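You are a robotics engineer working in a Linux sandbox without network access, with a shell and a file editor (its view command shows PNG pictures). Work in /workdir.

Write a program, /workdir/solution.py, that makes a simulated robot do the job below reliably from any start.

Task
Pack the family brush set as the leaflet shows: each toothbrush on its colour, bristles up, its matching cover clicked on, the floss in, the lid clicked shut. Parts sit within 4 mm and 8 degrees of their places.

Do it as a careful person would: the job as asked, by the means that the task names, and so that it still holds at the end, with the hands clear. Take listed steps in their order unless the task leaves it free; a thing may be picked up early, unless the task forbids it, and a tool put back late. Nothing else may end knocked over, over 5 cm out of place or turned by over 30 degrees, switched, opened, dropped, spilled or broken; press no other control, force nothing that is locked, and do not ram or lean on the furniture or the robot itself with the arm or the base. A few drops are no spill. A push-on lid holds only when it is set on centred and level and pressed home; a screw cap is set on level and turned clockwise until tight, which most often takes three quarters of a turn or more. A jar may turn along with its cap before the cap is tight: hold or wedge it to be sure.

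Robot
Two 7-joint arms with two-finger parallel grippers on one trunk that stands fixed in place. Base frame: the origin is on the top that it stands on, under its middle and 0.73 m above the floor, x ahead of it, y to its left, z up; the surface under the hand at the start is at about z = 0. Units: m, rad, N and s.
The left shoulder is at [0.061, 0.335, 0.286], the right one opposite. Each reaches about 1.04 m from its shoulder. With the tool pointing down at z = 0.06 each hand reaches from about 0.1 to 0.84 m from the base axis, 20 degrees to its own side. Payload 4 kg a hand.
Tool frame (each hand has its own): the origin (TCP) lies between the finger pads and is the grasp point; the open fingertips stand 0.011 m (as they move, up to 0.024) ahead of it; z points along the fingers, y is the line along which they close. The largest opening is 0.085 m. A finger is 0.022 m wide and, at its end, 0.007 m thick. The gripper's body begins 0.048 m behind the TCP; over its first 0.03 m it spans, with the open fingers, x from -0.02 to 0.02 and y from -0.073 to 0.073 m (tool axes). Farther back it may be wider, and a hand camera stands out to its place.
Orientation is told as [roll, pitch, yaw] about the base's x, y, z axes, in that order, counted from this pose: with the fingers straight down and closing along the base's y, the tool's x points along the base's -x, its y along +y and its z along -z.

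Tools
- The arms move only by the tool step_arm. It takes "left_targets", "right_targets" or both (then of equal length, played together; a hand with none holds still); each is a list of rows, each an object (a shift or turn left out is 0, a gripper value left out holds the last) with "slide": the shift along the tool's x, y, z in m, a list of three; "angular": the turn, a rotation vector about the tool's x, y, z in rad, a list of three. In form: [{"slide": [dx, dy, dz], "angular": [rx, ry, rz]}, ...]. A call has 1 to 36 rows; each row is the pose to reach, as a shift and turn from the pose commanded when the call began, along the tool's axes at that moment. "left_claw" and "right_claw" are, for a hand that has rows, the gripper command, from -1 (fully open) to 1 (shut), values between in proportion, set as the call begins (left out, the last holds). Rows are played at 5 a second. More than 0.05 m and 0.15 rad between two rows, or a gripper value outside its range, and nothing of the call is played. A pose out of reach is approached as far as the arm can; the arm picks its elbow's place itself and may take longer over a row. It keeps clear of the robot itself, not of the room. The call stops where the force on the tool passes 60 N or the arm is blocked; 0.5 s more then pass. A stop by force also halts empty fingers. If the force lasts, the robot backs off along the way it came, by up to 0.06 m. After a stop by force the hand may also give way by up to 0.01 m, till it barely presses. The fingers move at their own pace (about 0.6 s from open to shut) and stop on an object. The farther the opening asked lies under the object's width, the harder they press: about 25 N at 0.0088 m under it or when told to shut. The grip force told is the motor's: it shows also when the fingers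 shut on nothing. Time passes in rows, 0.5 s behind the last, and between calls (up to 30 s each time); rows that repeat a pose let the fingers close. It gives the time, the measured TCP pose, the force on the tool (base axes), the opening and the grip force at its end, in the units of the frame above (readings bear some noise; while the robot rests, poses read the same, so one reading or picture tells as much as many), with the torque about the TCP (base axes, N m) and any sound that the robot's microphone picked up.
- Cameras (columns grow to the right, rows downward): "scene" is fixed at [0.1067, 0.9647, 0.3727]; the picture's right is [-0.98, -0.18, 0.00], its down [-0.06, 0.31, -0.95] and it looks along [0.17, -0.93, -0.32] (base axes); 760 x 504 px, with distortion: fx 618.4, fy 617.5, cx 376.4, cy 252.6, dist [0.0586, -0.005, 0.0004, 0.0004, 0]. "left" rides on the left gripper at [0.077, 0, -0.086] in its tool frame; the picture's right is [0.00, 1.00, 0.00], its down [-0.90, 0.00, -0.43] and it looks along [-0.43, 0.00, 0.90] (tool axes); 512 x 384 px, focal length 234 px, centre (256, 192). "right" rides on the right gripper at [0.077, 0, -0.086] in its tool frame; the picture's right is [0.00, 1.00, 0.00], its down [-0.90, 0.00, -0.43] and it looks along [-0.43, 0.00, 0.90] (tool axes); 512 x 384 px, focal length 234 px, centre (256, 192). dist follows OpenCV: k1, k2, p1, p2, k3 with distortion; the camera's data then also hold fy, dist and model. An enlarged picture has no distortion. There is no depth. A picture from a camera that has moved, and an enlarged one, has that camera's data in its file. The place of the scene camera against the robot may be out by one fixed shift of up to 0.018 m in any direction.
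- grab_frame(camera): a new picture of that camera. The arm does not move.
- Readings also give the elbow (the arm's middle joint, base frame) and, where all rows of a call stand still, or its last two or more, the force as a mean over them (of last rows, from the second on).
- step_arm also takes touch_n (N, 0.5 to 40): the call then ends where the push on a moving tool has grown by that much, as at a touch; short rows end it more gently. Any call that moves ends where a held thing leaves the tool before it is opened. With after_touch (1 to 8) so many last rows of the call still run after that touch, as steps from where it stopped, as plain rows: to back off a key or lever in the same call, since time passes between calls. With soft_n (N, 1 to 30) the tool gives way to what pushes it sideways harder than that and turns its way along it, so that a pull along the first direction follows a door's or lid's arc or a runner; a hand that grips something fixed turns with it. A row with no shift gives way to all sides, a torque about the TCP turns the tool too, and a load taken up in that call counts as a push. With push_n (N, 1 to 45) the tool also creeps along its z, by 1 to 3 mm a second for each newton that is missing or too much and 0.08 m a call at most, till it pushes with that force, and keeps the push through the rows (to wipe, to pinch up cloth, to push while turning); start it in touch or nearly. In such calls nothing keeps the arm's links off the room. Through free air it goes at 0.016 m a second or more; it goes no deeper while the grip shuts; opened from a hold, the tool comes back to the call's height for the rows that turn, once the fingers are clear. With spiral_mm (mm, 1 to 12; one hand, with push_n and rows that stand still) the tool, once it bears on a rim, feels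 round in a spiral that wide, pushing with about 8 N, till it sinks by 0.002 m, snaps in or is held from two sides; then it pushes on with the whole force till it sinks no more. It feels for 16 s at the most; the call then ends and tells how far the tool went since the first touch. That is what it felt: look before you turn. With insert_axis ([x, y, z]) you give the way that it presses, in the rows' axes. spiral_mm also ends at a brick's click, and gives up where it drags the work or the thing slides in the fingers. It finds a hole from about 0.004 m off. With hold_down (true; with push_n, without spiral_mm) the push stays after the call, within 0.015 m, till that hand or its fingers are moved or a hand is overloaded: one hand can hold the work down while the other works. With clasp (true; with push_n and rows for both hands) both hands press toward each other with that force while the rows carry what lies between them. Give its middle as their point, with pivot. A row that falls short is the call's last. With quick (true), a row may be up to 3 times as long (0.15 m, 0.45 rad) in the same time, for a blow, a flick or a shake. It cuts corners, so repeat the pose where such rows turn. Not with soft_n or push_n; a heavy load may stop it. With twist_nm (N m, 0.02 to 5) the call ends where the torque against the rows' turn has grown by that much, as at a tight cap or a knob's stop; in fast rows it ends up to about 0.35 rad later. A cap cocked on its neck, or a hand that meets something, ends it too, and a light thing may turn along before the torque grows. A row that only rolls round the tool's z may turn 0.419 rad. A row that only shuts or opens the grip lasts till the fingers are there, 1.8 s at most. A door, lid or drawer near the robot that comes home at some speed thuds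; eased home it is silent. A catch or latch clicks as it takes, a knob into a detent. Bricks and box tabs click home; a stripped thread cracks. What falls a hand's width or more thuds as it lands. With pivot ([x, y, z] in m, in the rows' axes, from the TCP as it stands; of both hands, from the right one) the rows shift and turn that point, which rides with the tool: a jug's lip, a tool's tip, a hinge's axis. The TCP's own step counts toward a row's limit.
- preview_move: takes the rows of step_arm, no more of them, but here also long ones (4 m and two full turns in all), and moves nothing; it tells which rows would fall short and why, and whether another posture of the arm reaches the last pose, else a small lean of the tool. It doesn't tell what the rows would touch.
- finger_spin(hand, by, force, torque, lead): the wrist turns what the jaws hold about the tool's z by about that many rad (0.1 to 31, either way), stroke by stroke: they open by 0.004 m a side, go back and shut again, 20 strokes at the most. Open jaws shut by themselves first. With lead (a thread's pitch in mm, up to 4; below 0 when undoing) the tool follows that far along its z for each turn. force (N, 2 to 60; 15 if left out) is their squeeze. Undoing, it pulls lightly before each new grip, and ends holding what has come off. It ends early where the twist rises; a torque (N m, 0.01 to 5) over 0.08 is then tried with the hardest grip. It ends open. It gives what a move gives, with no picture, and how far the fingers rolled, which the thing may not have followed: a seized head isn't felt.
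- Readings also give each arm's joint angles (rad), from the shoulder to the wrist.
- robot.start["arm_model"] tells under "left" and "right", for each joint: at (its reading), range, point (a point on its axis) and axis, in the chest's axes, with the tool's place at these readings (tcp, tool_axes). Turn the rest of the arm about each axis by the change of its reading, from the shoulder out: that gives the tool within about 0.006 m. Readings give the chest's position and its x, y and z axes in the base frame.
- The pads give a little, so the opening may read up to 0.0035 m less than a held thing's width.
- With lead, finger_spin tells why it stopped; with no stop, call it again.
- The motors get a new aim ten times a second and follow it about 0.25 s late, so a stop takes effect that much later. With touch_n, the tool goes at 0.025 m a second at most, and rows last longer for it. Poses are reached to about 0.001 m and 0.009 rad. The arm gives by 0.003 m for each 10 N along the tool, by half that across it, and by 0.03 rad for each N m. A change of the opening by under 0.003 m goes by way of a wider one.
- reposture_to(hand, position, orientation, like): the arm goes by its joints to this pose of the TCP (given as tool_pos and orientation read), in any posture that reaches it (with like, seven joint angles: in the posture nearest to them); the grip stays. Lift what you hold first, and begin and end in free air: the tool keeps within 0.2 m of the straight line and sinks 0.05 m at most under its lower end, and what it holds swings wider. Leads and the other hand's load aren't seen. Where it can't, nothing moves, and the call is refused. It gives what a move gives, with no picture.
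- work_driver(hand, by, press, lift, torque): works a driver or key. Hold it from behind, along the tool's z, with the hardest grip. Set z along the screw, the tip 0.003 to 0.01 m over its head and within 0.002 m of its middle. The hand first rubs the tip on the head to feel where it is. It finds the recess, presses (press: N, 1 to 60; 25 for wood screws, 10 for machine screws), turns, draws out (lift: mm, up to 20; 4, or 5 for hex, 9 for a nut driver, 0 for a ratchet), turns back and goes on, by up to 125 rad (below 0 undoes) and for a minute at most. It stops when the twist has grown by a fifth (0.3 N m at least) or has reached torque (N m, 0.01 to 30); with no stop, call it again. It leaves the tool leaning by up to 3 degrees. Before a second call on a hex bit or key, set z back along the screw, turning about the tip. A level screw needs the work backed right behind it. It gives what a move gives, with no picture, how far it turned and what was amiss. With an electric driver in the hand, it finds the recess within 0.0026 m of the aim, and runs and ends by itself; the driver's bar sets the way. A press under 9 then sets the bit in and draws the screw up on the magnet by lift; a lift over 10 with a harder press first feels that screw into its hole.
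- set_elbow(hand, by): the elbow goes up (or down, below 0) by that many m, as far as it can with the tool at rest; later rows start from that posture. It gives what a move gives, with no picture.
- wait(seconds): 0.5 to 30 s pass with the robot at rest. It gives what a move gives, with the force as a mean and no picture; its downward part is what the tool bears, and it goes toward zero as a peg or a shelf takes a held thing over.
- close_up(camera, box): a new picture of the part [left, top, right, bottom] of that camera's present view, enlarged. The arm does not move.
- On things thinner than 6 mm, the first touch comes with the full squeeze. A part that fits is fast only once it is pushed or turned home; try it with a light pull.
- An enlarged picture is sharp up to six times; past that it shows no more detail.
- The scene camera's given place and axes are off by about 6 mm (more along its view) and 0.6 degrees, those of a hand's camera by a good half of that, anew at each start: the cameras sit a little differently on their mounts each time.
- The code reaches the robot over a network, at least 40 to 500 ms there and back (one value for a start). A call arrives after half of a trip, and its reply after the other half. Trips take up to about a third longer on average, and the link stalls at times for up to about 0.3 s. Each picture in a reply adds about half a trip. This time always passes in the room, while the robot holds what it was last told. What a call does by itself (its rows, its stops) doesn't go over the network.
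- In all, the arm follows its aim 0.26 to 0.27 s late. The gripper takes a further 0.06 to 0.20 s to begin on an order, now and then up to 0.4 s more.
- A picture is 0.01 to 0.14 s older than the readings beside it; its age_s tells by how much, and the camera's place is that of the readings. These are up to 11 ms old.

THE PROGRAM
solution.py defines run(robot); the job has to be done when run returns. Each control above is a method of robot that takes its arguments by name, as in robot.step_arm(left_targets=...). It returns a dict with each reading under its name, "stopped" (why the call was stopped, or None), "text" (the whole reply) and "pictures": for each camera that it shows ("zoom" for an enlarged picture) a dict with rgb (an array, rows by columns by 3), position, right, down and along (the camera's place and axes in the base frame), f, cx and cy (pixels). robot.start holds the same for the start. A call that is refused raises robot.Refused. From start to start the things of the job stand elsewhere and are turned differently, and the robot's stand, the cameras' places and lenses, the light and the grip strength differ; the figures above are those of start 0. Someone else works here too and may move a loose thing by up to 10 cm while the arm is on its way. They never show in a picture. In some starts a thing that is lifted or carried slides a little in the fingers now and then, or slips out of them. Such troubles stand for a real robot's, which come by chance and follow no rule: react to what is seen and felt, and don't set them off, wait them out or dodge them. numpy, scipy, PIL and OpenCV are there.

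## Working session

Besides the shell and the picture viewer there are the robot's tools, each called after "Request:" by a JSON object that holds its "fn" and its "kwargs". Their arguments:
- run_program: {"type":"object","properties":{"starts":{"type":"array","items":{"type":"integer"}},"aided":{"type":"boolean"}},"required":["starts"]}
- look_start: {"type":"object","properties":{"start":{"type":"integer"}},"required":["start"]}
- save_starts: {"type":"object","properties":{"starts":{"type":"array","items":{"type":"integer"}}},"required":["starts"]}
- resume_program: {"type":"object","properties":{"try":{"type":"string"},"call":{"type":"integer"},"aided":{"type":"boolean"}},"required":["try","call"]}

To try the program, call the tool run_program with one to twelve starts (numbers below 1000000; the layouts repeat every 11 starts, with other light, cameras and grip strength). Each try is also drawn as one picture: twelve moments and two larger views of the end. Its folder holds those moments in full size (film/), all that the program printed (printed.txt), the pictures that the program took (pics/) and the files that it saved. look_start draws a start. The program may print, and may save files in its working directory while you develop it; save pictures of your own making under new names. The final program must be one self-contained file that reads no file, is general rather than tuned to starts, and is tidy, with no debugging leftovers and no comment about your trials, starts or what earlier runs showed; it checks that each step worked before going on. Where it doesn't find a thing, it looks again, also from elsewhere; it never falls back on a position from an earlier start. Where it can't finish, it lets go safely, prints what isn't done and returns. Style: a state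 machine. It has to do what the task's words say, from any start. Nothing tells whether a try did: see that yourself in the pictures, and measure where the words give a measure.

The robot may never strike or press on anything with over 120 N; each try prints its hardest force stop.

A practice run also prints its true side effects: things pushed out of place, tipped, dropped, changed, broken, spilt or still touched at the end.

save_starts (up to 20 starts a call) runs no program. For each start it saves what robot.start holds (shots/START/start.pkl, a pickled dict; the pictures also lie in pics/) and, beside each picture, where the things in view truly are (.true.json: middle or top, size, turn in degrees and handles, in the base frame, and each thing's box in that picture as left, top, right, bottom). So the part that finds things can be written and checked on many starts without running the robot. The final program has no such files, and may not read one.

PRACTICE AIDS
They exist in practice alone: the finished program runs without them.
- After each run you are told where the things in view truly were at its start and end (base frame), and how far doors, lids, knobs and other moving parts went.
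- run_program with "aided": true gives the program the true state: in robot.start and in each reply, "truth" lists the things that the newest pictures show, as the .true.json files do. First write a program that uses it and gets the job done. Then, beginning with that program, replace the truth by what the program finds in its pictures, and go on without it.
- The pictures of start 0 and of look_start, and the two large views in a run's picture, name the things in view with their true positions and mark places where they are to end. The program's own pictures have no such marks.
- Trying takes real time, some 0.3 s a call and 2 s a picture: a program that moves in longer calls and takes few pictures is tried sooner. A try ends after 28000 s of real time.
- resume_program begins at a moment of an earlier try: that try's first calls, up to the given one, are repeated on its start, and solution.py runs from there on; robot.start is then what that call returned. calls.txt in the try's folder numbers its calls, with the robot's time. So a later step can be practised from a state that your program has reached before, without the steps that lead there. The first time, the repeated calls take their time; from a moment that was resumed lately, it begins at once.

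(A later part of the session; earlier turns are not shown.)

View /workdir/runs/027_start24/film.png

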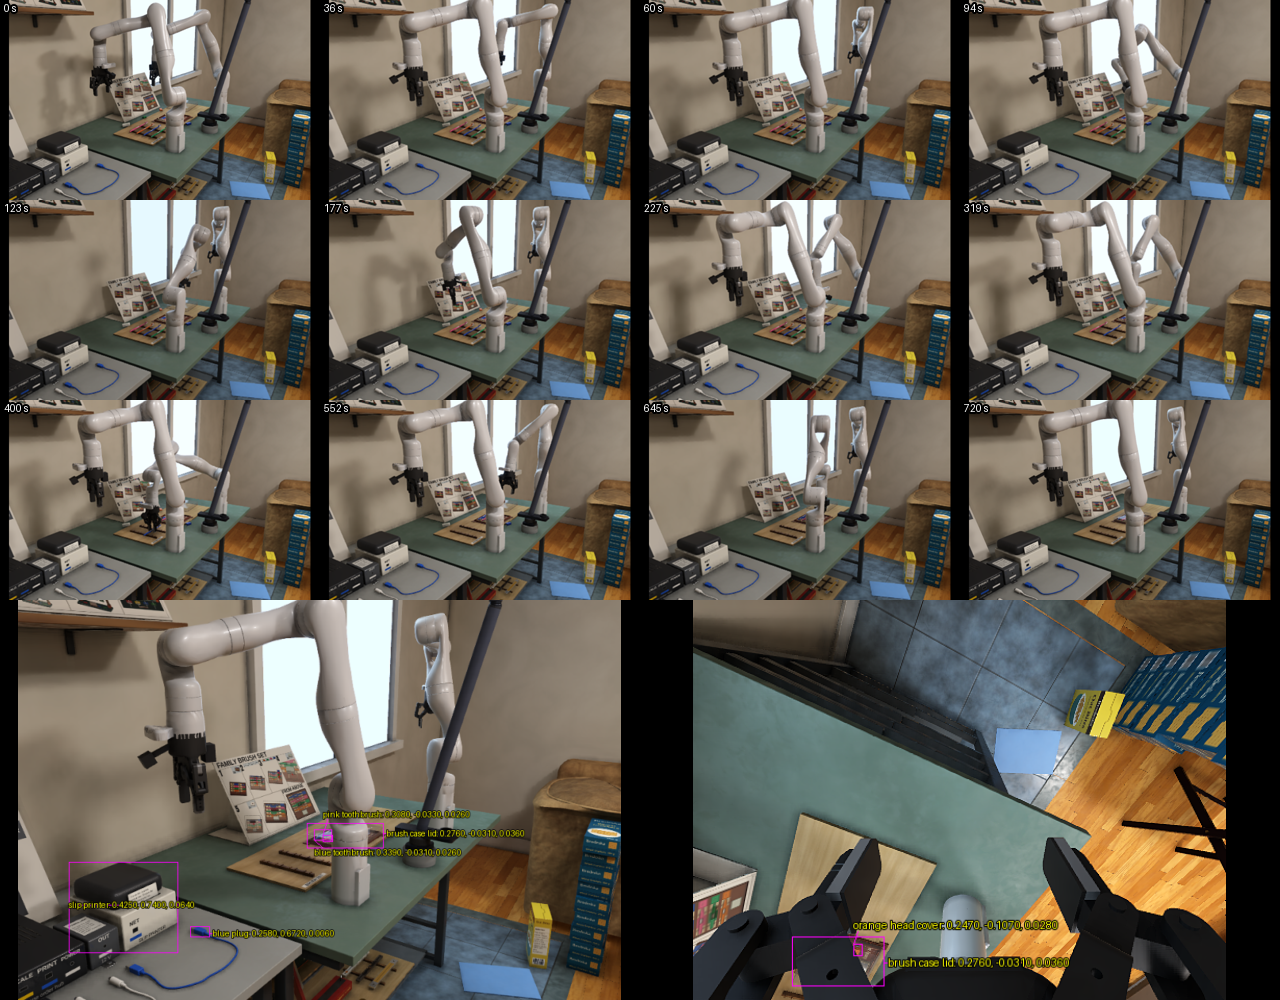

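```bash
cd /workdir; ls runs/027_start24/pics | tail -12; cat runs/027_start24/printed.txt; cat runs/027_start23/printed.txt; wc -l src/*.py
```

```text
605_zoom.json
605_zoom.png
612_zoom.json
612_zoom.png
621_zoom.json
621_zoom.png
640_zoom.json
640_zoom.png
644_zoom.json
644_zoom.png
647_zoom.json
647_zoom.png
The set is packed and the lid has clicked shut.
Could not take it (floss): step_arm was refused: row 13 steps farther than a row can; nothing moved
Could not take it (floss): step_arm was refused: row 13 steps farther than a row can; nothing moved
Could not take it (floss): step_arm was refused: row 13 steps farther than a row can; nothing moved
Could not take it (floss): step_arm was refused: row 13 steps farther than a row can; nothing moved
Could not take it (floss): step_arm was refused: row 13 steps farther than a row can; nothing moved
Could not take it (floss): step_arm was refused: row 13 steps farther than a row can; nothing moved
Could not take it (floss): step_arm was refused: row 13 steps farther than a row can; nothing moved
Could not take it (floss): step_arm was refused: row 13 steps farther than a row can; nothing moved
Not packed: floss, lid.
  135 src/10_geometry.py
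  100 src/15_models.py
  342 src/20_vision.py
  276 src/30_motion.py
  168 src/35_parts.py
  214 src/38_cell.py
  136 src/39_plan.py
  340 src/40_job.py
 1711 total
```

```bash
cd /workdir; cat src/10_geometry.py src/30_motion.py
```

```text
"""Packs the family brush set: brushes, head covers, floss, lid.

Lengths are in metres and angles in radians; poses are 4 x 4 matrices. The case's frame has its origin on the
table under the case's middle, x across the lanes (away from the floss pocket) and y from the heads to the tails.
A part's frame has its origin in the part's middle, x along it and z out of its top.
"""
import contextlib
import enum
import functools
import itertools
from dataclasses import dataclass, replace

import cv2
import numpy as np
from scipy.optimize import linear_sum_assignment
from scipy.spatial.transform import Rotation

MM = 1e-3
X, Y, Z = np.eye(3)


class Setback(Exception):
    """A step did not work; the job goes on by looking again."""


# ---------------------------------------------------------------------------------------------------- geometry

def shift(x=0.0, y=0.0, z=0.0):
    pose = np.eye(4)
    pose[:3, 3] = x, y, z
    return pose


def turn(vector):
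    pose = np.eye(4)
    pose[:3, :3] = cv2.Rodrigues(np.asarray(vector, float))[0]
    return pose


def placed(pose, position):
    pose = pose.copy()
    pose[:3, 3] = position
    return pose


def nudged(pose, step):
    """The pose shifted by step[:3] and turned by step[3:], both along its own axes."""
    return pose @ placed(turn(step[3:]), step[:3])


def raised(pose, height):
    return shift(z=height) @ pose


def inverse(pose):
    result = np.eye(4)
    result[:3, :3] = pose[:3, :3].T
    result[:3, 3] = -pose[:3, :3].T @ pose[:3, 3]
    return result


def apply(pose, points):
    return np.asarray(points) @ pose[:3, :3].T + pose[:3, 3]


def rotation_vector(pose):
    return Rotation.from_matrix(pose[:3, :3]).as_rotvec()


def gap(first, second):
    """Distance and angle between two poses."""
    between = inverse(first) @ second
    return np.linalg.norm(between[:3, 3]), np.arccos(np.clip((np.trace(between) - 2) / 2, -1, 1))


def is_near(first, second, distance, angle):
    return bool(np.less(gap(first, second), (distance, angle)).all())


def unit(vector):
    return vector / np.maximum(np.linalg.norm(vector, axis=-1, keepdims=True), 1e-12)


def wrap(angle):
    return (angle + np.pi) % (2 * np.pi) - np.pi


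def swing(source, target):
    """The rotation vector of the shortest turn from one direction to another."""
    axis = np.cross(source, target)
    return unit(axis) * np.arctan2(np.linalg.norm(axis), source @ target)


def heading(pose):
    return np.arctan2(pose[1, 0], pose[0, 0])


def tilt(pose):
    return np.arccos(np.clip(pose[2, 2], -1, 1))


def levelled(pose):
    return placed(turn(heading(pose) * Z), pose[:3, 3])


def squared(pose):
    """The pose, rolled about its x axis until its y or its z axis is level."""
    roll = np.arctan2(pose[2, 1], pose[2, 2])
    return pose @ turn(-wrap(4 * roll) / 4 * X)


def corners(x, y, z):
    """The corners of a box given by three ranges in millimetres."""
    return np.array(list(itertools.product(x, y, z)), float) * MM


def lattice(x, y, z, spacing):
    axes = [np.linspace(low, high, 1 + int(np.ceil((high - low) / spacing))) for low, high in (x, y, z)]
    return np.stack(np.meshgrid(*axes), -1).reshape(-1, 3)


DOWN = np.diag([-1.0, 1.0, -1.0, 1.0])
HALF_TURN = turn(np.pi * Z)


def tool_pose(position, yaw, pitch=0.0):
    """A tool that points down; a positive pitch lifts its camera."""
    return placed(turn(yaw * Z) @ turn(pitch * Y) @ DOWN, position)


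def lean_and_yaw(tool):
    lean = swing(-Z, tool[:3, 2])
    return lean, heading(turn(-lean) @ tool @ DOWN)


# ------------------------------------------------------------------------------------------------ room and arms

WIDE_OPEN = 0.085
CAMERA_ON_TOOL = shift(0.077, 0, -0.086) @ turn(-0.4444 * Y) @ turn(np.pi / 2 * Z)
TOOL_LENGTH, UPPER_ARM, FOREARM = 0.3095, 0.4208, 0.3143
NEAR_REACH, FAR_REACH = 0.257, 0.718
GIVE = np.array([0.15, 0.15, 0.4]) * MM     # of the tool, for each newton


def fingertip(opening):
    """How far the fingertips stand ahead of the tool's origin."""
    return 0.024 - 0.93 * (0.057 - np.sqrt(0.057 ** 2 - (opening / 2 - 0.005) ** 2))


@functools.lru_cache(maxsize=None)
def hand_points(narrow, wide):
    """Points on the fingers and on the rest of a hand whose opening moves between two widths."""
    fingers, body = [], []
    for opening in (narrow, wide):
        inner, tip = opening / 2, fingertip(opening)
        for back, thickness in ((0, 7.2), (9, 13), (22, 15)):
            height = (tip - back * MM,) * 2
            fingers.append(lattice((-0.0113, 0.0113), (inner, inner + thickness * MM), height, 0.003))
        body.append(lattice((-0.018, 0.018), (inner, inner + 0.026), (tip - 0.04,) * 2, 0.013))
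    body.append(lattice((-0.02, 0.02), (0, 0.063 + 0.12 * wide), (-0.078, -0.048), 0.02))
    body.append(lattice((0.066, 0.098), (0, 0.012), (-0.111, -0.081), 0.016))
    body.append(lattice((0.04, 0.08), (0, 0.045), (-0.18, -0.145), 0.025))
    around = np.linspace(0, np.pi, 7)
    for back in np.arange(0.085, 0.37, 0.03):
        radius = 0.04 if back < 0.13 else 0.048 if back < 0.25 else 0.065
        body.append(np.c_[radius * np.cos(around), radius * np.sin(around), np.full(len(around), -back)])
    return tuple(np.concatenate(side + [points * (1, -1, 1) for points in side]) for side in (fingers, body))


class Relief:
    """The height of everything on the table, as a map with one cell a millimetre."""
    ORIGIN, SIZE = np.array([-0.2, -0.9]), (1100, 1800)

    def __init__(self, solids, leaflet):
        self.height = np.zeros(self.SIZE, np.float32)
        for solid in sorted(solids, key=lambda points: points[:, 2].max()):
            cells = np.round((solid[:, 1::-1] - self.ORIGIN[::-1]) / MM).astype(np.int32)
            cv2.fillConvexPoly(self.height, cv2.convexHull(cells), float(solid[:, 2].max()))
        self.height = np.maximum(self.height, leaflet)
        self.padded = cv2.dilate(self.height, np.ones((13, 13), np.uint8)) + 0.004

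    def cells(self, points):
        cells = np.clip(np.round((points[..., :2] - self.ORIGIN) / MM).astype(int), 0, np.subtract(self.SIZE, 1))
        return cells[..., 0], cells[..., 1]

    def clearance(self, points, padded=False):
        return float((points[:, 2] - (self.padded if padded else self.height)[self.cells(points)]).min())

    def fits(self, tool, narrow, wide=None, spare=0.001):
        fingers, body = hand_points(round(narrow, 3), round(wide or narrow, 3))
        return self.clearance(apply(tool, fingers)) >= spare and self.clearance(apply(tool, body), True) >= 0

    def passes(self, tool, opening, load=None):
        """Whether the hand, with the points of its load, has room to travel through this pose."""
        points = np.concatenate(hand_points(round(opening, 3), round(opening, 3)) + (() if load is None else (load,)))
        return self.clearance(apply(tool, points), True) >= 0.002


class Arm:
    """One arm. Every move is reckoned from the measured pose and checked on arrival."""

    def __init__(self, link, name):
        self.link, self.name = link, name
        start, model = link.reply, link.reply["arm_model"][name]
        self.shoulder = np.array(model["point"][1]) @ np.array(start["chest axes"]) + start["chest position"]
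        self.sense = np.sign(model["axis"][0][2])
        shot = start["pictures"][name]
        self.focal, self.frame = shot["f"], np.array(shot["rgb"].shape[1::-1], float)
        self.mount, self.bias, self.gains, self.case = np.eye(4), np.eye(4), np.ones(3), None

    def reading(self, name):
        return self.link.reply[f"{self.name}_{name}"]

    @property
    def told_pose(self):
        angles = Rotation.from_euler("xyz", self.reading("orientation"))
        return placed(turn(angles.as_rotvec()) @ DOWN, self.reading("tool_pos"))

    @property
    def pose(self):
        return self.told_pose @ self.bias

    @property
    def opening(self):
        return self.reading("grip_width")

    @property
    def force(self):
        return np.array(self.reading("wrist_force"))

    @property
    def askew(self):
        """Whether the elbow has wandered far from its upright plane."""
        return abs(self.reading("joint angles")[2]) > 0.7

    def wrist(self, tool):
        return tool[:3, 3] - TOOL_LENGTH * tool[:3, 2] - self.shoulder

    def bearing(self, tool):
        wrist = self.wrist(tool)
        return np.arctan2(wrist[1], wrist[0])

    def twist(self, tool):
        """The last joint's angle for this pose, counted from the middle of its range."""
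        return wrap(lean_and_yaw(tool)[1] - self.bearing(tool) - np.pi)

    def posture(self, tool):
        """Rough joint angles for this pose, with the elbow up."""
        wrist, bearing = self.wrist(tool), self.bearing(tool)
        elbow = np.arccos(np.clip((wrist @ wrist - UPPER_ARM ** 2 - FOREARM ** 2) / (2 * UPPER_ARM * FOREARM), -1, 1))
        shoulder = (np.arctan2(np.hypot(*wrist[:2]), wrist[2])
                    - np.arctan2(FOREARM * np.sin(elbow), UPPER_ARM + FOREARM * np.cos(elbow)))
        slope = shoulder + elbow
        forearm = np.array([np.sin(slope) * np.cos(bearing), np.sin(slope) * np.sin(bearing), np.cos(slope)])
        bend = np.arccos(np.clip(forearm @ tool[:3, 2], -1, 1))
        return [self.sense * bearing, shoulder, 0.0, elbow, 0.0, bend, self.sense * self.twist(tool)]

    def strain(self, tool):
        """Zero for an easy pose, more near the arm's limits, infinite beyond them."""
        reach = np.linalg.norm(self.wrist(tool))
        if not NEAR_REACH <= reach <= FAR_REACH:
            return np.inf
        joints = self.posture(tool)
        margins = np.array([(reach - NEAR_REACH) / 0.04, (FAR_REACH - reach) / 0.03,
                            (1.95 - joints[5]) / 0.2, (2.9 - abs(joints[6])) / 0.4])
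        return np.inf if margins.min() < 0 else float(np.maximum(1 - margins, 0).sum())

    def way(self, stations, stride=0.04, swivel=0.13):
        """Rows from the present pose through the stations, turning the way that the wrist allows."""
        here, rows = self.pose, []
        joint = self.sense * self.reading("joint angles")[6]
        twist = joint + wrap(self.twist(here) - joint)
        for station in stations:
            if np.allclose(station, here) and station is not stations[-1]:
                continue
            (lean, yaw), (next_lean, next_yaw) = lean_and_yaw(here), lean_and_yaw(station)
            spin = self.twist(station) - twist + wrap(self.bearing(station) - self.bearing(here))
            if gap(here, station)[1] < 0.1:
                spin = wrap(next_yaw - yaw)
            distance = np.linalg.norm(station[:3, 3] - here[:3, 3])
            count = int(np.ceil(max(distance / stride, np.hypot(spin, np.linalg.norm(next_lean - lean)) / swivel, 1)))
            for share in np.arange(1, count + 1) / count:
                row = placed(turn(lean + share * (next_lean - lean)) @ turn((yaw + share * spin) * Z) @ DOWN,
                             here[:3, 3] + share * (station[:3, 3] - here[:3, 3]))
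                wrist = self.wrist(row)
                lack = np.sqrt(max(NEAR_REACH ** 2 - wrist[2] ** 2, 0)) - np.hypot(*wrist[:2])
                if lack > 0 and share < 1 and distance > 0.08:
                    row[:2, 3] += lack * unit(wrist[:2])
                rows.append(row)
            twist += spin - wrap(self.bearing(station) - self.bearing(here))
            here = station
        return rows

    def targets(self, rows):
        """The rows as seen from the present pose, with turns that count on past half a circle."""
        back, angular, targets = inverse(self.pose), np.zeros(3), []
        for row in rows:
            short = rotation_vector(back @ row)
            angular = min(short, short - 2 * np.pi * unit(short), key=lambda vector: np.linalg.norm(vector - angular))
            targets.append({"slide": (back @ row)[:3, 3].tolist(), "angular": angular.tolist()})
        return {f"{self.name}_targets": targets}

    def reaches(self, rows):
        keep = np.unique(np.linspace(0, len(rows) - 1, min(len(rows), 36)).round().astype(int))
        try:
            return "fall short" not in self.link.ask("preview_move", **self.targets([rows[i] for i in keep]))["text"]
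        except Setback:
            return False

    def play(self, rows, opening=None, **options):
        """Plays the rows; returns why they were stopped, or None."""
        if opening is not None:
            options[f"{self.name}_claw"] = float(np.clip(1 - 2 * opening / WIDE_OPEN, -1, 1))
        while rows:
            start = self.pose
            count = min([36] + [number for number, row in enumerate(rows) if gap(start, row)[1] > 2.9])
            part, rows = rows[:count], rows[count:]
            if stopped := self.link.call("step_arm", **self.targets(part), **options)["stopped"]:
                return stopped
            distance, angle = gap(self.pose, part[-1])
            if distance > 0.008 + 0.02 * gap(start, part[-1])[0] or angle > 0.04:
                raise Setback(f"the {self.name} arm fell short by {distance / MM:.0f} mm and {angle:.2f} rad")
            if rows:
                rows = self.way(rows[:1]) + rows[1:]
        return None

    def follow(self, rows, opening=None):
        if stopped := self.play(rows, opening):
            raise Setback(stopped)

    def move(self, *stations, opening=None, stride=0.02):
        self.follow(self.way(stations, stride), opening)

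    def feel(self, tool, force, stride):
        """Moves until the pose is reached or the tool meets something; tells whether it met something."""
        stopped = self.play(self.way([tool], stride, 0.03), touch_n=force)
        if stopped and "left the tool" in stopped:
            raise Setback(stopped)
        return bool(stopped)

    def set_fingers(self, opening):
        self.play([self.pose], opening)

    def nudge(self, step):
        """A small shift of the aim along the base's axes; against something fixed, it only changes the push."""
        if stopped := self.link.call("step_arm", **self.targets([shift(*step) @ self.pose] * 2))["stopped"]:
            raise Setback(stopped)

    def steer(self, spot):
        """Moves level to a spot close by, against the friction in the joints."""
        for _ in range(2):
            if np.linalg.norm(error := spot[:2] - self.pose[:2, 3]) > 0.4 * MM:
                self.nudge(error)

    def press(self, force, lowest, clicks):
        """Presses straight down in short steps; ends at the force, the height or a click beyond that count."""
        spot = self.pose[:2, 3]
        for _ in range(25):
            push = self.force
            if push[2] >= force or self.pose[2, 3] <= lowest or self.link.clicks > clicks:
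                break
            aside = GIVE[:2] * (push[:2] - np.clip(push[:2], -1, 1)) + 0.4 * (spot - self.pose[:2, 3])
            self.nudge((*aside, -1.2 * MM))

    def feel_round(self, force):
        """Feels for the way down in a small spiral, and then pushes straight down with the force."""
        self.link.call("step_arm", **self.targets([self.pose] * 2), push_n=force, spiral_mm=6,
                       insert_axis=(-self.pose[2, :3]).tolist())

    def ease(self):
        """Takes the push off what the tool is pressing on."""
        for _ in range(4):
            if self.force[2] > 1.5:
                self.nudge(GIVE * self.force)

    def picture(self, scenery=(), subject=None):
        """A picture of the whole view, or an enlarged one of the subject's points."""
        if subject is None:
            shot = self.link.call("grab_frame", camera=self.name)["pictures"][self.name]
        else:
            points = apply(inverse(self.pose @ CAMERA_ON_TOOL @ self.mount), subject)
            pixels = np.clip(self.frame / 2 + self.focal * points[:, :2] / np.maximum(points[:, 2:], 0.01), 0, self.frame)
            size = self.frame * np.clip((np.ptp(pixels, axis=0) / self.frame).max(), 0.2, 1)
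            corner = np.clip((pixels.min(0) + pixels.max(0) - size) / 2, 0, self.frame - size)
            shot = self.link.call("close_up", camera=self.name, box=[int(edge) for edge in (*corner, *corner + size)]
                                  )["pictures"]["zoom"]
        picture = Picture(shot, self, scenery)
        # The camera's place tells the tool's pose more exactly than the tool's own readings do.
        self.bias = inverse(self.told_pose) @ picture.tool
        return picture


class Link:
    """The robot, with its newest readings and the number of clicks heard so far."""

    def __init__(self, robot):
        self.robot, self.reply, self.clicks = robot, dict(robot.start), 0

    def ask(self, control, **arguments):
        try:
            reply = getattr(self.robot, control)(**arguments)
        except self.robot.Refused as refusal:
            raise Setback(f"{control} was refused: {refusal}") from None
        self.clicks += any(sound in str(reply.get("heard")) for sound in ("snap", "click"))
        return reply

    def call(self, control, **arguments):
        self.reply.update(self.ask(control, **arguments))
        return self.reply
```

```bash
cd /workdir; cat src/15_models.py src/20_vision.py
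```

```text
# ------------------------------------------------------------------------------------------- the set, as convex pieces

COLOURS = ("orange", "green", "pink", "blue")
LANES = (-27.3, 2.7, 32.7, 62.7)
FLOOR, BOARD_TOP = 13.5, 10.2
LEAFLET_SLOPE, LEAFLET_HEIGHT = 2.2, 0.28
PRINTED_UNDER, SOLID, PRINTED_ON_TOP = -1, 0, 1


@dataclass(frozen=True, eq=False)
class Piece:
    """A convex piece; the cameras look for its outline if it has a tint."""
    points: np.ndarray
    tint: str = None
    layer: int = SOLID

    def at(self, pose):
        return Piece(apply(pose, self.points), self.tint, self.layer)


def around(middle, size):
    return middle - size / 2, middle + size / 2


def oval(x, y, z):
    angles = np.linspace(0, 2 * np.pi, 12, endpoint=False)
    return np.c_[np.mean(x) + np.ptp(x) / 2 * np.cos(angles), np.mean(y) + np.ptp(y) / 2 * np.sin(angles),
                 np.full(len(angles), z)] * MM


def rounded(x, y, z, radius):
    """A box with rounded edges."""
    core = corners(*((low + radius, high - radius) for low, high in (x, y, z)))
    fan = unit(np.array(list(itertools.product((0, 1), repeat=3))[1:], float))
    return (core[:, None] + radius * MM * np.sign(core - core.mean(0))[:, None] * fan).reshape(-1, 3)


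def case_shape(colours):
    pieces = [Piece(corners(x, y, (FLOOR, 28))) for x, y in (((-89, -84), (-106, 106)), ((84, 89), (-106, 106)),
                                                             ((-89, 89), (-106, -101)), ((-89, 89), (101, 106)))]
    for lane, colour in zip(LANES, colours):
        pieces += [Piece(corners(around(lane, 22), y, (FLOOR,)), colour, PRINTED_UNDER)
                   for y in ((-94.2, -54), (-8.2, 49.9))]
        pieces += [Piece(corners(around(lane, 8), (-84, -65), (FLOOR, 20))),
                   Piece(corners(around(lane, 8), (92, 96), (FLOOR, 28)))]
        for y in ((-28, -20), (62, 70)):
            pieces += [Piece(corners(around(lane + side, 3), y, (FLOOR, 31.5))) for side in (-8, 8)]
            pieces.append(Piece(corners(around(lane, 19), y, (FLOOR, 20))))
    return pieces


CASE_FLOOR = [Piece(corners((-89, 89), (-106, 106), (FLOOR - 0.2,)), "maroon"),
              *(Piece(corners(around(lane, 22), (-54, 96), (FLOOR - 0.1,)), "white") for lane in LANES),
              Piece(corners((-78, -45), (-27, 27), (FLOOR, 18)), "white")]
BOARD = corners((-105, 175), (-400, 400), (0, BOARD_TOP))
FIXTURES = [BOARD, corners((-89, 89), (-106, 106), (BOARD_TOP, FLOOR)), corners((-78, -45), (-27, 27), (FLOOR, 19.5)),
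            *(corners(around(x, 18), around(y, 18), (BOARD_TOP, 19)) for x in (-88, 88) for y in (-105, 105)),
            *(corners((-79, 109), around(y, 10), (BOARD_TOP, 23)) for y in (226, 316))]

# Along the handle: place, width, underside, top.
HANDLE = ((-63, 5.2, -4.3, 1.0), (-52, 5.4, -4.2, 1.3), (-35, 9.7, -4.8, 2.4), (-22, 12.2, -5.2, 2.5),
          (-10, 12.3, -5.4, 2.3), (22, 10.6, -5.4, 2.3), (55, 12.1, -5.5, 2.6), (75, 9.7, -4.8, 1.6), (90.7, 7.3, -4.5, 0.9))
HEAD_MIDDLE = -76.6


def handle_shape(colour):
    rings = [oval((low, high), around(0, width), place)[:, ::-1] for place, width, low, high in HANDLE]
    thumb_pad = np.r_[corners((-0.3, 29.3), around(0, 3.4), (2.1,)), corners((8, 21), around(0, 5.6), (2.1,))]
    return [*(Piece(np.r_[first, second], colour) for first, second in zip(rings, rings[1:])),
            Piece(thumb_pad, "white", PRINTED_ON_TOP)]


def brush_shape(colour):
    pieces = handle_shape(colour)
    pieces.append(Piece(rounded(around(HEAD_MIDDLE, 27.2), around(0, 10.8), (-4.6, -0.5), 1.5), "white"))
    for number in range(-2, 3):
        tuft = corners(around(HEAD_MIDDLE + 4.52 * number, 3.5), around(0, 8.4), (-0.5, 4.5))
        pieces.append(Piece(tuft, "white" if number % 2 else colour))
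    return pieces


def cover_shape(colour):
    length = around(0, 36)
    return [Piece(rounded(length, around(0, 19), (3.75, 6.75), 1.4), colour),
            Piece(corners(length, around(0, 19), (-1.2, 3.75)), colour),
            *(Piece(corners(length, around(side, 2.4), (-6.75, 0)), colour) for side in (-8.3, 8.3)),
            *(Piece(oval(around(x, 2), around(0, 2), 6.75), "ink", PRINTED_ON_TOP) for x in (-8, 0, 8))]


def floss_shape():
    letters = (corners(around(-15, 2.6), (-6.6, 5.4), (9,)), corners(around(-8.8, 2.6), (-6.6, 6.4), (9,)),
               oval(around(-1.5, 8.4), (-6.6, 2.5), 9))
    return [Piece(rounded(around(0, 48), around(0, 28), around(0, 18), 3.7), "white"),
            *(Piece(letter, "ink", PRINTED_ON_TOP) for letter in letters)]


def lid_shape():
    """The lid is clear, so the cameras see it by its handle, whose middle is the origin of its frame."""
    return [Piece(rounded(around(0, 69.5), around(0, 15.6), (-9.5, 6.85), 3.7), "maroon")]

# ------------------------------------------------------------------------------------------------------ vision

# For each tint: its range of hues in degrees, its least saturation in shade and in light, and its least brightness.
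HUES = {"orange": ((8, 33), (0.8, 0.5), 25), "green": ((68, 175), (0.42, 0.42), 12), "pink": ((305, 364), (0.33, 0.33), 35),
        "blue": ((205, 255), (0.35, 0.35), 20), "maroon": ((-18, 27), (0.22, 0.22), 30)}
TINTS = (*HUES, "white", "ink")
TINT_NUMBER = {None: 0} | {tint: number + 1 for number, tint in enumerate(TINTS)}
# Whether a tint may be lost against a backdrop; under the clear lid, orange and pink look much like maroon.
ALIKE = np.array([[tint == backdrop or tint == "maroon" and backdrop in ("orange", "pink") for backdrop in TINT_NUMBER]
                  for tint in TINT_NUMBER])

CREAM = np.array([195.0, 185.0, 162.0])
FREE = np.array([0.02, 0.02, 0.01, 0.6, 0.6, 0.6])
NEARLY_LEVEL = np.array([0.02, 0.02, 0.01, 0.002, 0.05, 0.6])
LEVEL = np.array([0.02, 0.02, 0.01, 1e-4, 1e-4, 0.6])
SLIDING = np.array([0.02, 0.02, 1e-4, 1e-4, 1e-4, 0.3])
HELD = np.array([0.0004, 0.0004, 0.0003, 0.002, 0.004, 0.004])
SLID = np.array([0.0015, 0.0004, 0.005, 0.002, 0.1, 0.004])
MOUNT_ERROR = np.array([0.004, 0.004, 0.004, 0.006, 0.006, 0.006])
WIDE_SEARCH, NARROW_SEARCH = (8, 6, 4, 3, 2), (3, 2, 1.5, 1.5)


def sample(image, pixels):
    pixels = pixels.astype(np.float32)
    return cv2.remap(image, pixels[..., 0], pixels[..., 1], cv2.INTER_LINEAR, borderMode=cv2.BORDER_REPLICATE)


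def fill(image, polygon, value):
    cv2.fillConvexPoly(image, np.round(np.clip(polygon, -2e4, 2e4) * 16).astype(np.int32), value, shift=4)


def hull(pixels):
    return cv2.convexHull(pixels.astype(np.float32), returnPoints=False)[:, 0]


def finger_pieces(opening):
    inner, tip = opening / 2 / MM - 0.3, fingertip(opening) / MM + 0.7
    finger = [corners((-12, 12), (inner, inner + 8.5), (tip - 39, tip)),
              corners((-12, 12), (inner + 4, inner + 15), (tip - 39, tip - 8)),
              np.r_[corners((-19, 19), (inner, inner + 30), (tip - 50, tip - 36)), corners((-20, 20), (12, 62), (-62,))],
              corners((-22, 36), (0, 45), (-75, -62))]
    return [points * (1, side, 1) for points in finger for side in (-1, 1)]


class Picture:
    """A hand camera's picture, with what is known to hide things in it or to lie behind them."""

    def __init__(self, shot, arm, scenery=()):
        self.arm, self.raw = arm, shot["rgb"]
        axes = Rotation.from_matrix(np.c_[shot["right"], shot["down"], shot["along"]])
        self.nominal = placed(turn(axes.as_rotvec()), shot["position"])
        self.focal, self.centre = shot["f"], np.array([shot["cx"], shot["cy"]]) - 0.5
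        self.tool, self.opening = self.nominal @ inverse(CAMERA_ON_TOOL), arm.opening
        self.allow_for(scenery)

    def allow_for(self, scenery):
        """Balances the colours, and notes for each pixel the height and tint of the known thing that shows there."""
        self.rgb = (self.raw * self.arm.gains).astype(np.float32)
        self.likeness = functools.lru_cache(maxsize=None)(self.rate)
        self.tops, self.backdrop = (np.zeros(self.rgb.shape[:2], kind) for kind in (np.float32, np.uint8))
        for piece in sorted(scenery, key=lambda piece: piece.points[:, 2].max()):
            self.draw(piece.points, piece.points[:, 2].max(), piece.tint)
        for points in finger_pieces(self.opening):
            self.draw(apply(self.tool, points), 1.0, None)
        self.tops[[0, 1, -2, -1]] = self.tops[:, [0, 1, -2, -1]] = 1.0

    @property
    def camera(self):
        return self.nominal @ self.arm.mount

    def pixels(self, points):
        """Where points, given in the camera's frame, show."""
        return self.centre + self.focal * points[..., :2] / np.maximum(points[..., 2:], 0.005)

    def project(self, points):
        return self.pixels(apply(inverse(self.camera), points))

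    def ground(self, pixels, height):
        camera = self.camera
        rays = np.c_[(pixels - self.centre) / self.focal, np.ones(len(pixels))] @ camera[:3, :3].T
        return camera[:3, 3] + rays * (height - camera[2, 3]) / np.minimum(rays[:, 2:], -0.05)

    def draw(self, points, top, tint):
        pixels = self.project(points)
        polygon = pixels[hull(pixels)]
        fill(self.tops, polygon, float(top))
        fill(self.backdrop, polygon, TINT_NUMBER[tint])

    def rate(self, tint):
        """How much each pixel looks like the tint, from 0 to 1. White and ink are judged against their surroundings."""
        smooth = cv2.GaussianBlur(self.rgb, (0, 0), 0.6)
        hue, saturation, brightness = cv2.split(cv2.cvtColor(smooth, cv2.COLOR_RGB2HSV))

        def contrast(image, operation, size):
            size = int(size * self.focal / self.camera[2, 3]) | 1
            return (image + 25) / (cv2.morphologyEx(image, operation, np.ones((size, size), np.uint8)) + 25)

        if tint == "white":
            greenness = smooth @ (-0.5, 1, -0.5) / (brightness + 10)
            margins = [(contrast(smooth.min(2), cv2.MORPH_OPEN, 0.04) - 1.4) / 0.3, (0.065 - greenness) / 0.06,
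                       (np.interp(brightness, (80, 190), (0.33, 0.22)) - saturation) / 0.2]
        elif tint == "ink":
            margins = [(0.75 - contrast(smooth, cv2.MORPH_CLOSE, 0.006).min(2)) / 0.3]
        else:
            (low, high), least, dimmest = HUES[tint]
            margins = [((high - low) / 2 - np.abs((hue - (low + high) / 2 + 180) % 360 - 180)) / 12,
                       (saturation - np.interp(brightness, (40, 200), least)) / 0.2, (brightness - dimmest) / 20]
        return np.clip(0.5 + np.min(margins, 0), 0, 1).astype(np.float32)

    def news(self, tint):
        """The likeness to the tint, wherever no known thing accounts for it."""
        known = cv2.dilate(ALIKE[TINT_NUMBER[tint], self.backdrop].astype(np.uint8), np.ones((5, 5), np.uint8))
        return self.likeness(tint) * ((self.tops < 1) & (known == 0))

    def stencil(self, points, middle, cell):
        """Weights on a level grid about the middle: positive in the points' silhouette, negative in a band around it."""
        polygon = (self.ground(self.project(middle + points), middle[2]) - middle)[:, :2] / cell
        band = int(np.ceil(0.004 / cell))
        half = int(np.abs(polygon).max()) + band + 2
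        inside = np.zeros((2 * half + 1,) * 2, np.float32)
        fill(inside, polygon[hull(polygon)] + half, 1.0)
        outside = cv2.dilate(inside, np.ones((2 * band + 1,) * 2, np.uint8)) - inside
        return inside / inside.sum() - outside / outside.sum()

    def outline(self, shape, pose, spacing):
        """Points on the shape's visible outlines, with their outward directions in the picture and their tints."""
        view = inverse(self.camera) @ pose
        facing = view[:3, 2] @ unit(view[:3, 3]) < -0.2
        pieces = sorted((piece for piece in shape if facing or piece.layer != PRINTED_ON_TOP),
                        key=lambda piece: (piece.layer, -np.linalg.norm(apply(view, piece.points.mean(0)))))
        drawn, found = np.full(self.tops.shape, len(pieces), np.uint8), []
        tints = np.array([TINT_NUMBER[piece.tint] for piece in pieces] + [0])
        for number, piece in enumerate(pieces):
            pixels = self.pixels(apply(view, piece.points))
            ring = hull(pixels)
            fill(drawn, pixels[ring], number)
            if piece.tint:
                following = np.roll(ring, -1)
                sides = pixels[following] - pixels[ring]
                lengths = np.linalg.norm(sides, axis=1)
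                along = np.arange(spacing / 2, lengths.sum(), spacing)
                side = np.searchsorted(np.cumsum(lengths), along)
                share = ((np.cumsum(lengths)[side] - along) / lengths[side])[:, None]
                found.append(np.c_[share * piece.points[ring[side]] + (1 - share) * piece.points[following[side]],
                                   unit(sides[side])[:, ::-1] * (1, -1), np.full(len(side), number)])
        points, normals, numbers = np.split(np.concatenate(found), (3, 5), axis=1)
        numbers, pixels = numbers[:, 0].astype(int), self.pixels(apply(view, points))
        inner, outer = (tuple(np.clip(np.round(pixels + step * normals).astype(int)[:, ::-1], 0,
                                      np.subtract(drawn.shape, 1)).T) for step in (-1.0, 2.0))
        tint, height = tints[numbers], apply(pose, points)[:, 2] + 0.003
        keep = ((drawn[inner] == numbers) & (tints[drawn[outer]] != tint)
                & ((drawn[outer] < numbers) | (drawn[outer] == len(pieces)) & ~ALIKE[tint, self.backdrop[outer]])
                & (np.maximum(self.tops[inner], self.tops[outer]) < height))
        return points[keep], normals[keep], tint[keep]


def matches(pictures, tint, box, lean, middle, reach, rises=(0.0,)):
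    """Poses about the middle in which the leaning box covers the tint and has none around it, the best score first."""
    length = np.ptp(box[:, 0])
    cell = max(length / 60, reach / 160, 0.0012)
    steps = np.arange(-reach, reach, cell)
    plane = np.stack(np.broadcast_arrays(steps, steps[:, None], 0.0), -1)
    news, poses, scores = [picture.news(tint) for picture in pictures], [], []
    for centre in (middle + rise * Z for rise in rises):
        maps = [sample(image, picture.project(centre + plane)) for image, picture in zip(news, pictures)]
        for yaw in np.arange(0, np.pi, min(0.012 / length, 0.26)):
            attitude = turn(yaw * Z) @ turn(lean)
            poses.append(placed(attitude, centre) @ shift(*-box.mean(0)))
            stencils = [picture.stencil(apply(attitude, box - box.mean(0)), centre, cell) for picture in pictures]
            scores.append(np.mean([cv2.filter2D(image, -1, stencil, borderType=cv2.BORDER_CONSTANT)
                                   for image, stencil in zip(maps, stencils)], 0))
    best, choice = np.max(scores, 0), np.argmax(scores, 0)
    peaks = np.argwhere((best == cv2.dilate(best, np.ones((int(0.04 / cell) | 1,) * 2, np.uint8))) & (best > 0.15))
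    return sorted(((best[peak], shift(*plane[peak]) @ poses[choice[peak]]) for peak in map(tuple, peaks)),
                  key=lambda match: -match[0])


class Edges:
    """The outline of a shape, paired with the nearest edges of the same tint in one picture."""

    def __init__(self, picture, shape, pose, reach):
        self.picture = picture
        self.pixel = max(apply(inverse(picture.camera), pose[:3, 3])[2], 0.05) / picture.focal
        points, normals, tints = picture.outline(shape, pose, max(1.2 * MM / self.pixel, 3))
        pixels = picture.project(apply(pose, points))
        steps = np.arange(-np.ceil(reach / self.pixel) - 1, np.ceil(reach / self.pixel) + 2)
        offsets = np.full(len(points), np.inf)
        for tint, number in TINT_NUMBER.items():
            if (chosen := tints == number).any():
                lines = pixels[chosen, None] + steps[:, None] * normals[chosen, None]
                profile = sample(picture.likeness(tint), lines)
                before, after = profile[:, :-1], profile[:, 1:]
                leaves = (before > 0.5) & (after <= 0.5) & (sample(picture.tops, lines)[:, 1:] < 0.5)
                places = np.where(leaves, steps[:-1] + (before - 0.5) / np.maximum(before - after, 1e-6), np.inf)
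                offsets[chosen] = places[np.arange(len(places)), np.abs(places).argmin(1)]
        found = np.isfinite(offsets)
        self.sought, self.points, self.normals = len(points), points[found], normals[found]
        self.pixels = self.sharpened(pixels[found] + offsets[found, None] * self.normals)

    def sharpened(self, pixels):
        """Moves each edge to where the colour is halfway between its two sides."""
        if not len(pixels):
            return pixels
        profile = sample(self.picture.rgb, pixels[:, None] + np.arange(-2.5, 3)[:, None] * self.normals[:, None])
        contrast = profile[:, 0] - profile[:, -1]
        inside = np.einsum("nsc,nc->ns", profile - profile[:, -1:], contrast) / ((contrast ** 2).sum(1)[:, None] + 1)
        return pixels + np.clip(np.clip(inside, 0, 1).sum(1) - 3, -1.5, 1.5)[:, None] * self.normals

    def misses(self, pose, mount=None):
        camera = self.picture.camera if mount is None else self.picture.nominal @ mount
        pixels = self.picture.pixels(apply(inverse(camera) @ pose, self.points))
        return ((pixels - self.pixels) * self.normals).sum(1) * self.pixel


def solve(misses, step, spread, noise):
    """Robust least squares; the step is expected to be zero within its spread."""
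    for _ in range(2):
        miss = misses(step)
        slopes = np.stack([(misses(step + 1e-5 * axis) - miss) / 1e-5 for axis in np.eye(len(step))], 1)
        change = np.zeros(len(step))
        for _ in range(3):
            weighted = slopes.T / (noise ** 2 + 4 * (miss + slopes @ change) ** 2)
            change = -np.linalg.solve(weighted @ slopes + np.diag(spread ** -2), weighted @ miss + step / spread ** 2)
        step = step + change
    return step


@dataclass
class Fit:
    """A pose, and how many of the outline points that were sought for it lie on an edge."""
    pose: np.ndarray
    hits: int
    sought: int

    @property
    def share(self):
        return self.hits / max(self.sought, 20)

    @property
    def merit(self):
        return self.hits - (self.sought - self.hits)


def fit(pictures, shape, guess, spread=FREE, reaches=WIDE_SEARCH + NARROW_SEARCH, axes=None):
    """Moves the shape from the guess until its outlines lie on the pictures' edges.

    The spread tells how far it is likely to be off along and about its own axes, or those of another pose.
    """
    axes = guess if axes is None else axes
    offset, step, edges = inverse(axes) @ guess, np.zeros(6), []
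    for reach in reaches:
        edges = [Edges(picture, shape, nudged(axes, step) @ offset, reach * MM) for picture in pictures]
        step = solve(lambda step: np.concatenate([each.misses(nudged(axes, step) @ offset) for each in edges]),
                     step, spread, reach * MM / 2)
    pose = nudged(axes, step) @ offset
    return Fit(pose, sum(int((np.abs(each.misses(pose)) < max(0.7 * MM, 1.5 * each.pixel)).sum()) for each in edges),
               sum(each.sought for each in edges))


def best_fit(pictures, shape, guesses, spread=FREE, variations=()):
    """The best fit from the guesses or their variations; exactly level, unless the pictures speak against that."""
    def best(poses, reaches):
        return sorted((fit(pictures, shape, pose, spread, reaches) for pose in poses), key=lambda each: -each.merit)

    rough = best([*guesses, *(pose @ flip for pose in guesses for flip in variations[:3])], WIDE_SEARCH)
    found = best([each.pose for each in rough[:3]], NARROW_SEARCH)[0]
    for _ in range(4 if variations else 0):
        rival = best([found.pose @ variation for variation in variations], (4, *NARROW_SEARCH))[0]
        if rival.merit < found.merit + 0.03 * found.sought:
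            break
        found = rival
    if tilt(found.pose) < 0.25:
        level = fit(pictures, shape, levelled(found.pose), LEVEL, NARROW_SEARCH)
        if level.share > found.share - 0.05:
            return level
    return found


def calibrate(pictures, shape, case):
    """The camera's true place on its mount and the case's pose, from pictures of the case; also the share of hits."""
    alone = np.array([0.01, 0.01, 0.005, 0.02, 0.02, 0.1])
    edges = [Edges(picture, shape, fit([picture], shape, case, alone, (14, 10) + WIDE_SEARCH + NARROW_SEARCH).pose, MM)
             for picture in pictures]

    def misses(step):
        return np.concatenate([each.misses(nudged(case, step[:6]), nudged(np.eye(4), step[6:])) for each in edges])

    step = np.zeros(12)
    for noise in (20, 8, 4):
        step = solve(misses, step, np.r_[0.02, 0.02, 0.001, 1e-4, 1e-4, 0.2, MOUNT_ERROR], noise * MM)
    share = (np.abs(misses(step)) < MM).sum() / max(sum(each.sought for each in edges), 1)
    return nudged(np.eye(4), step[6:]), nudged(case, step[:6]), share


def white_balance(pictures, case):
    """The gains that give the cream between the lanes' patches its true colour."""
    spots = apply(case, [[(lane * MM + x, y, FLOOR * MM) for x in (-0.005, 0.005) for y in (-0.048, -0.042)]
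                         for lane in LANES])
    seen = np.concatenate([sample(picture.raw, picture.project(spots)).reshape(-1, 3) for picture in pictures])
    return CREAM / np.maximum(np.median(seen, 0), 40)


def find_case(picture):
    """How well the case's pattern of patches matches in a wide picture, its pose there and the lanes' colours."""
    cell, half = 0.003, 42
    xs, ys = np.arange(-0.05, 0.75, cell), np.arange(-0.75, 0.75, cell)
    pixels = picture.project(np.stack(np.broadcast_arrays(xs, ys[:, None], FLOOR * MM), -1))
    coloured = sample(np.max([picture.likeness(colour) for colour in COLOURS], 0) * (picture.tops < 1), pixels)
    patches = [piece.points for piece in case_shape(COLOURS) if piece.tint]
    best = (-1, None)
    for yaw in np.radians(np.arange(0, 360, 5)):
        pattern = np.zeros((2 * half + 1,) * 2, np.float32)
        for patch in patches:
            polygon = apply(turn(yaw * Z), patch)[:, :2] / cell + half
            fill(pattern, polygon[hull(polygon)], 1.0)
        match = cv2.matchTemplate(coloured, pattern - 0.3, cv2.TM_CCORR) / (0.7 * pattern.sum())
        _, score, _, (column, row) = cv2.minMaxLoc(match)
        if score > best[0]:
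            best = score, shift(xs[column + half], ys[row + half]) @ turn(yaw * Z)
    spots = picture.project(apply(best[1], [[(lane * MM, y * MM, FLOOR * MM) for y in range(0, 45, 4)] for lane in LANES]))
    votes = np.array([sample(picture.likeness(colour), spots).mean(1) for colour in COLOURS])
    return *best, [COLOURS[number] for number in linear_sum_assignment(-votes.T)[1]]


def find_leaflet(pictures, case):
    """Heights over the relief's cells: behind the board, a steep ramp starts wherever the table is hidden."""
    cell = 4
    xs, ys = (origin + np.arange(0, size, cell) * MM for origin, size in zip(Relief.ORIGIN, Relief.SIZE))
    points = np.stack(np.broadcast_arrays(xs[:, None], ys, 0.0), -1)
    beyond = apply(inverse(case), points)[..., 0] - BOARD[:, 0].max()
    hidden = np.zeros(beyond.shape, bool)
    for picture in pictures:
        pixels = picture.project(points)
        red, green, _ = cv2.split(sample(picture.rgb, pixels) + 8)
        warmth, seen = np.log(red / green), (sample(picture.tops, pixels) < 0.5) & (beyond > 0.008)
        if (near := seen & (beyond < 0.03)).any():
            warm = cv2.medianBlur((seen & (warmth > np.median(warmth[near]) + 0.15)).astype(np.uint8), 3)
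            hidden |= cv2.morphologyEx(warm, cv2.MORPH_OPEN, np.ones((5, 21), np.uint8)) > 0
    ramp = np.minimum(np.cumsum(np.maximum.accumulate(hidden, 0), 0) * cell * MM * LEAFLET_SLOPE, LEAFLET_HEIGHT)
    return cv2.resize(ramp.astype(np.float32), Relief.SIZE[::-1])
```

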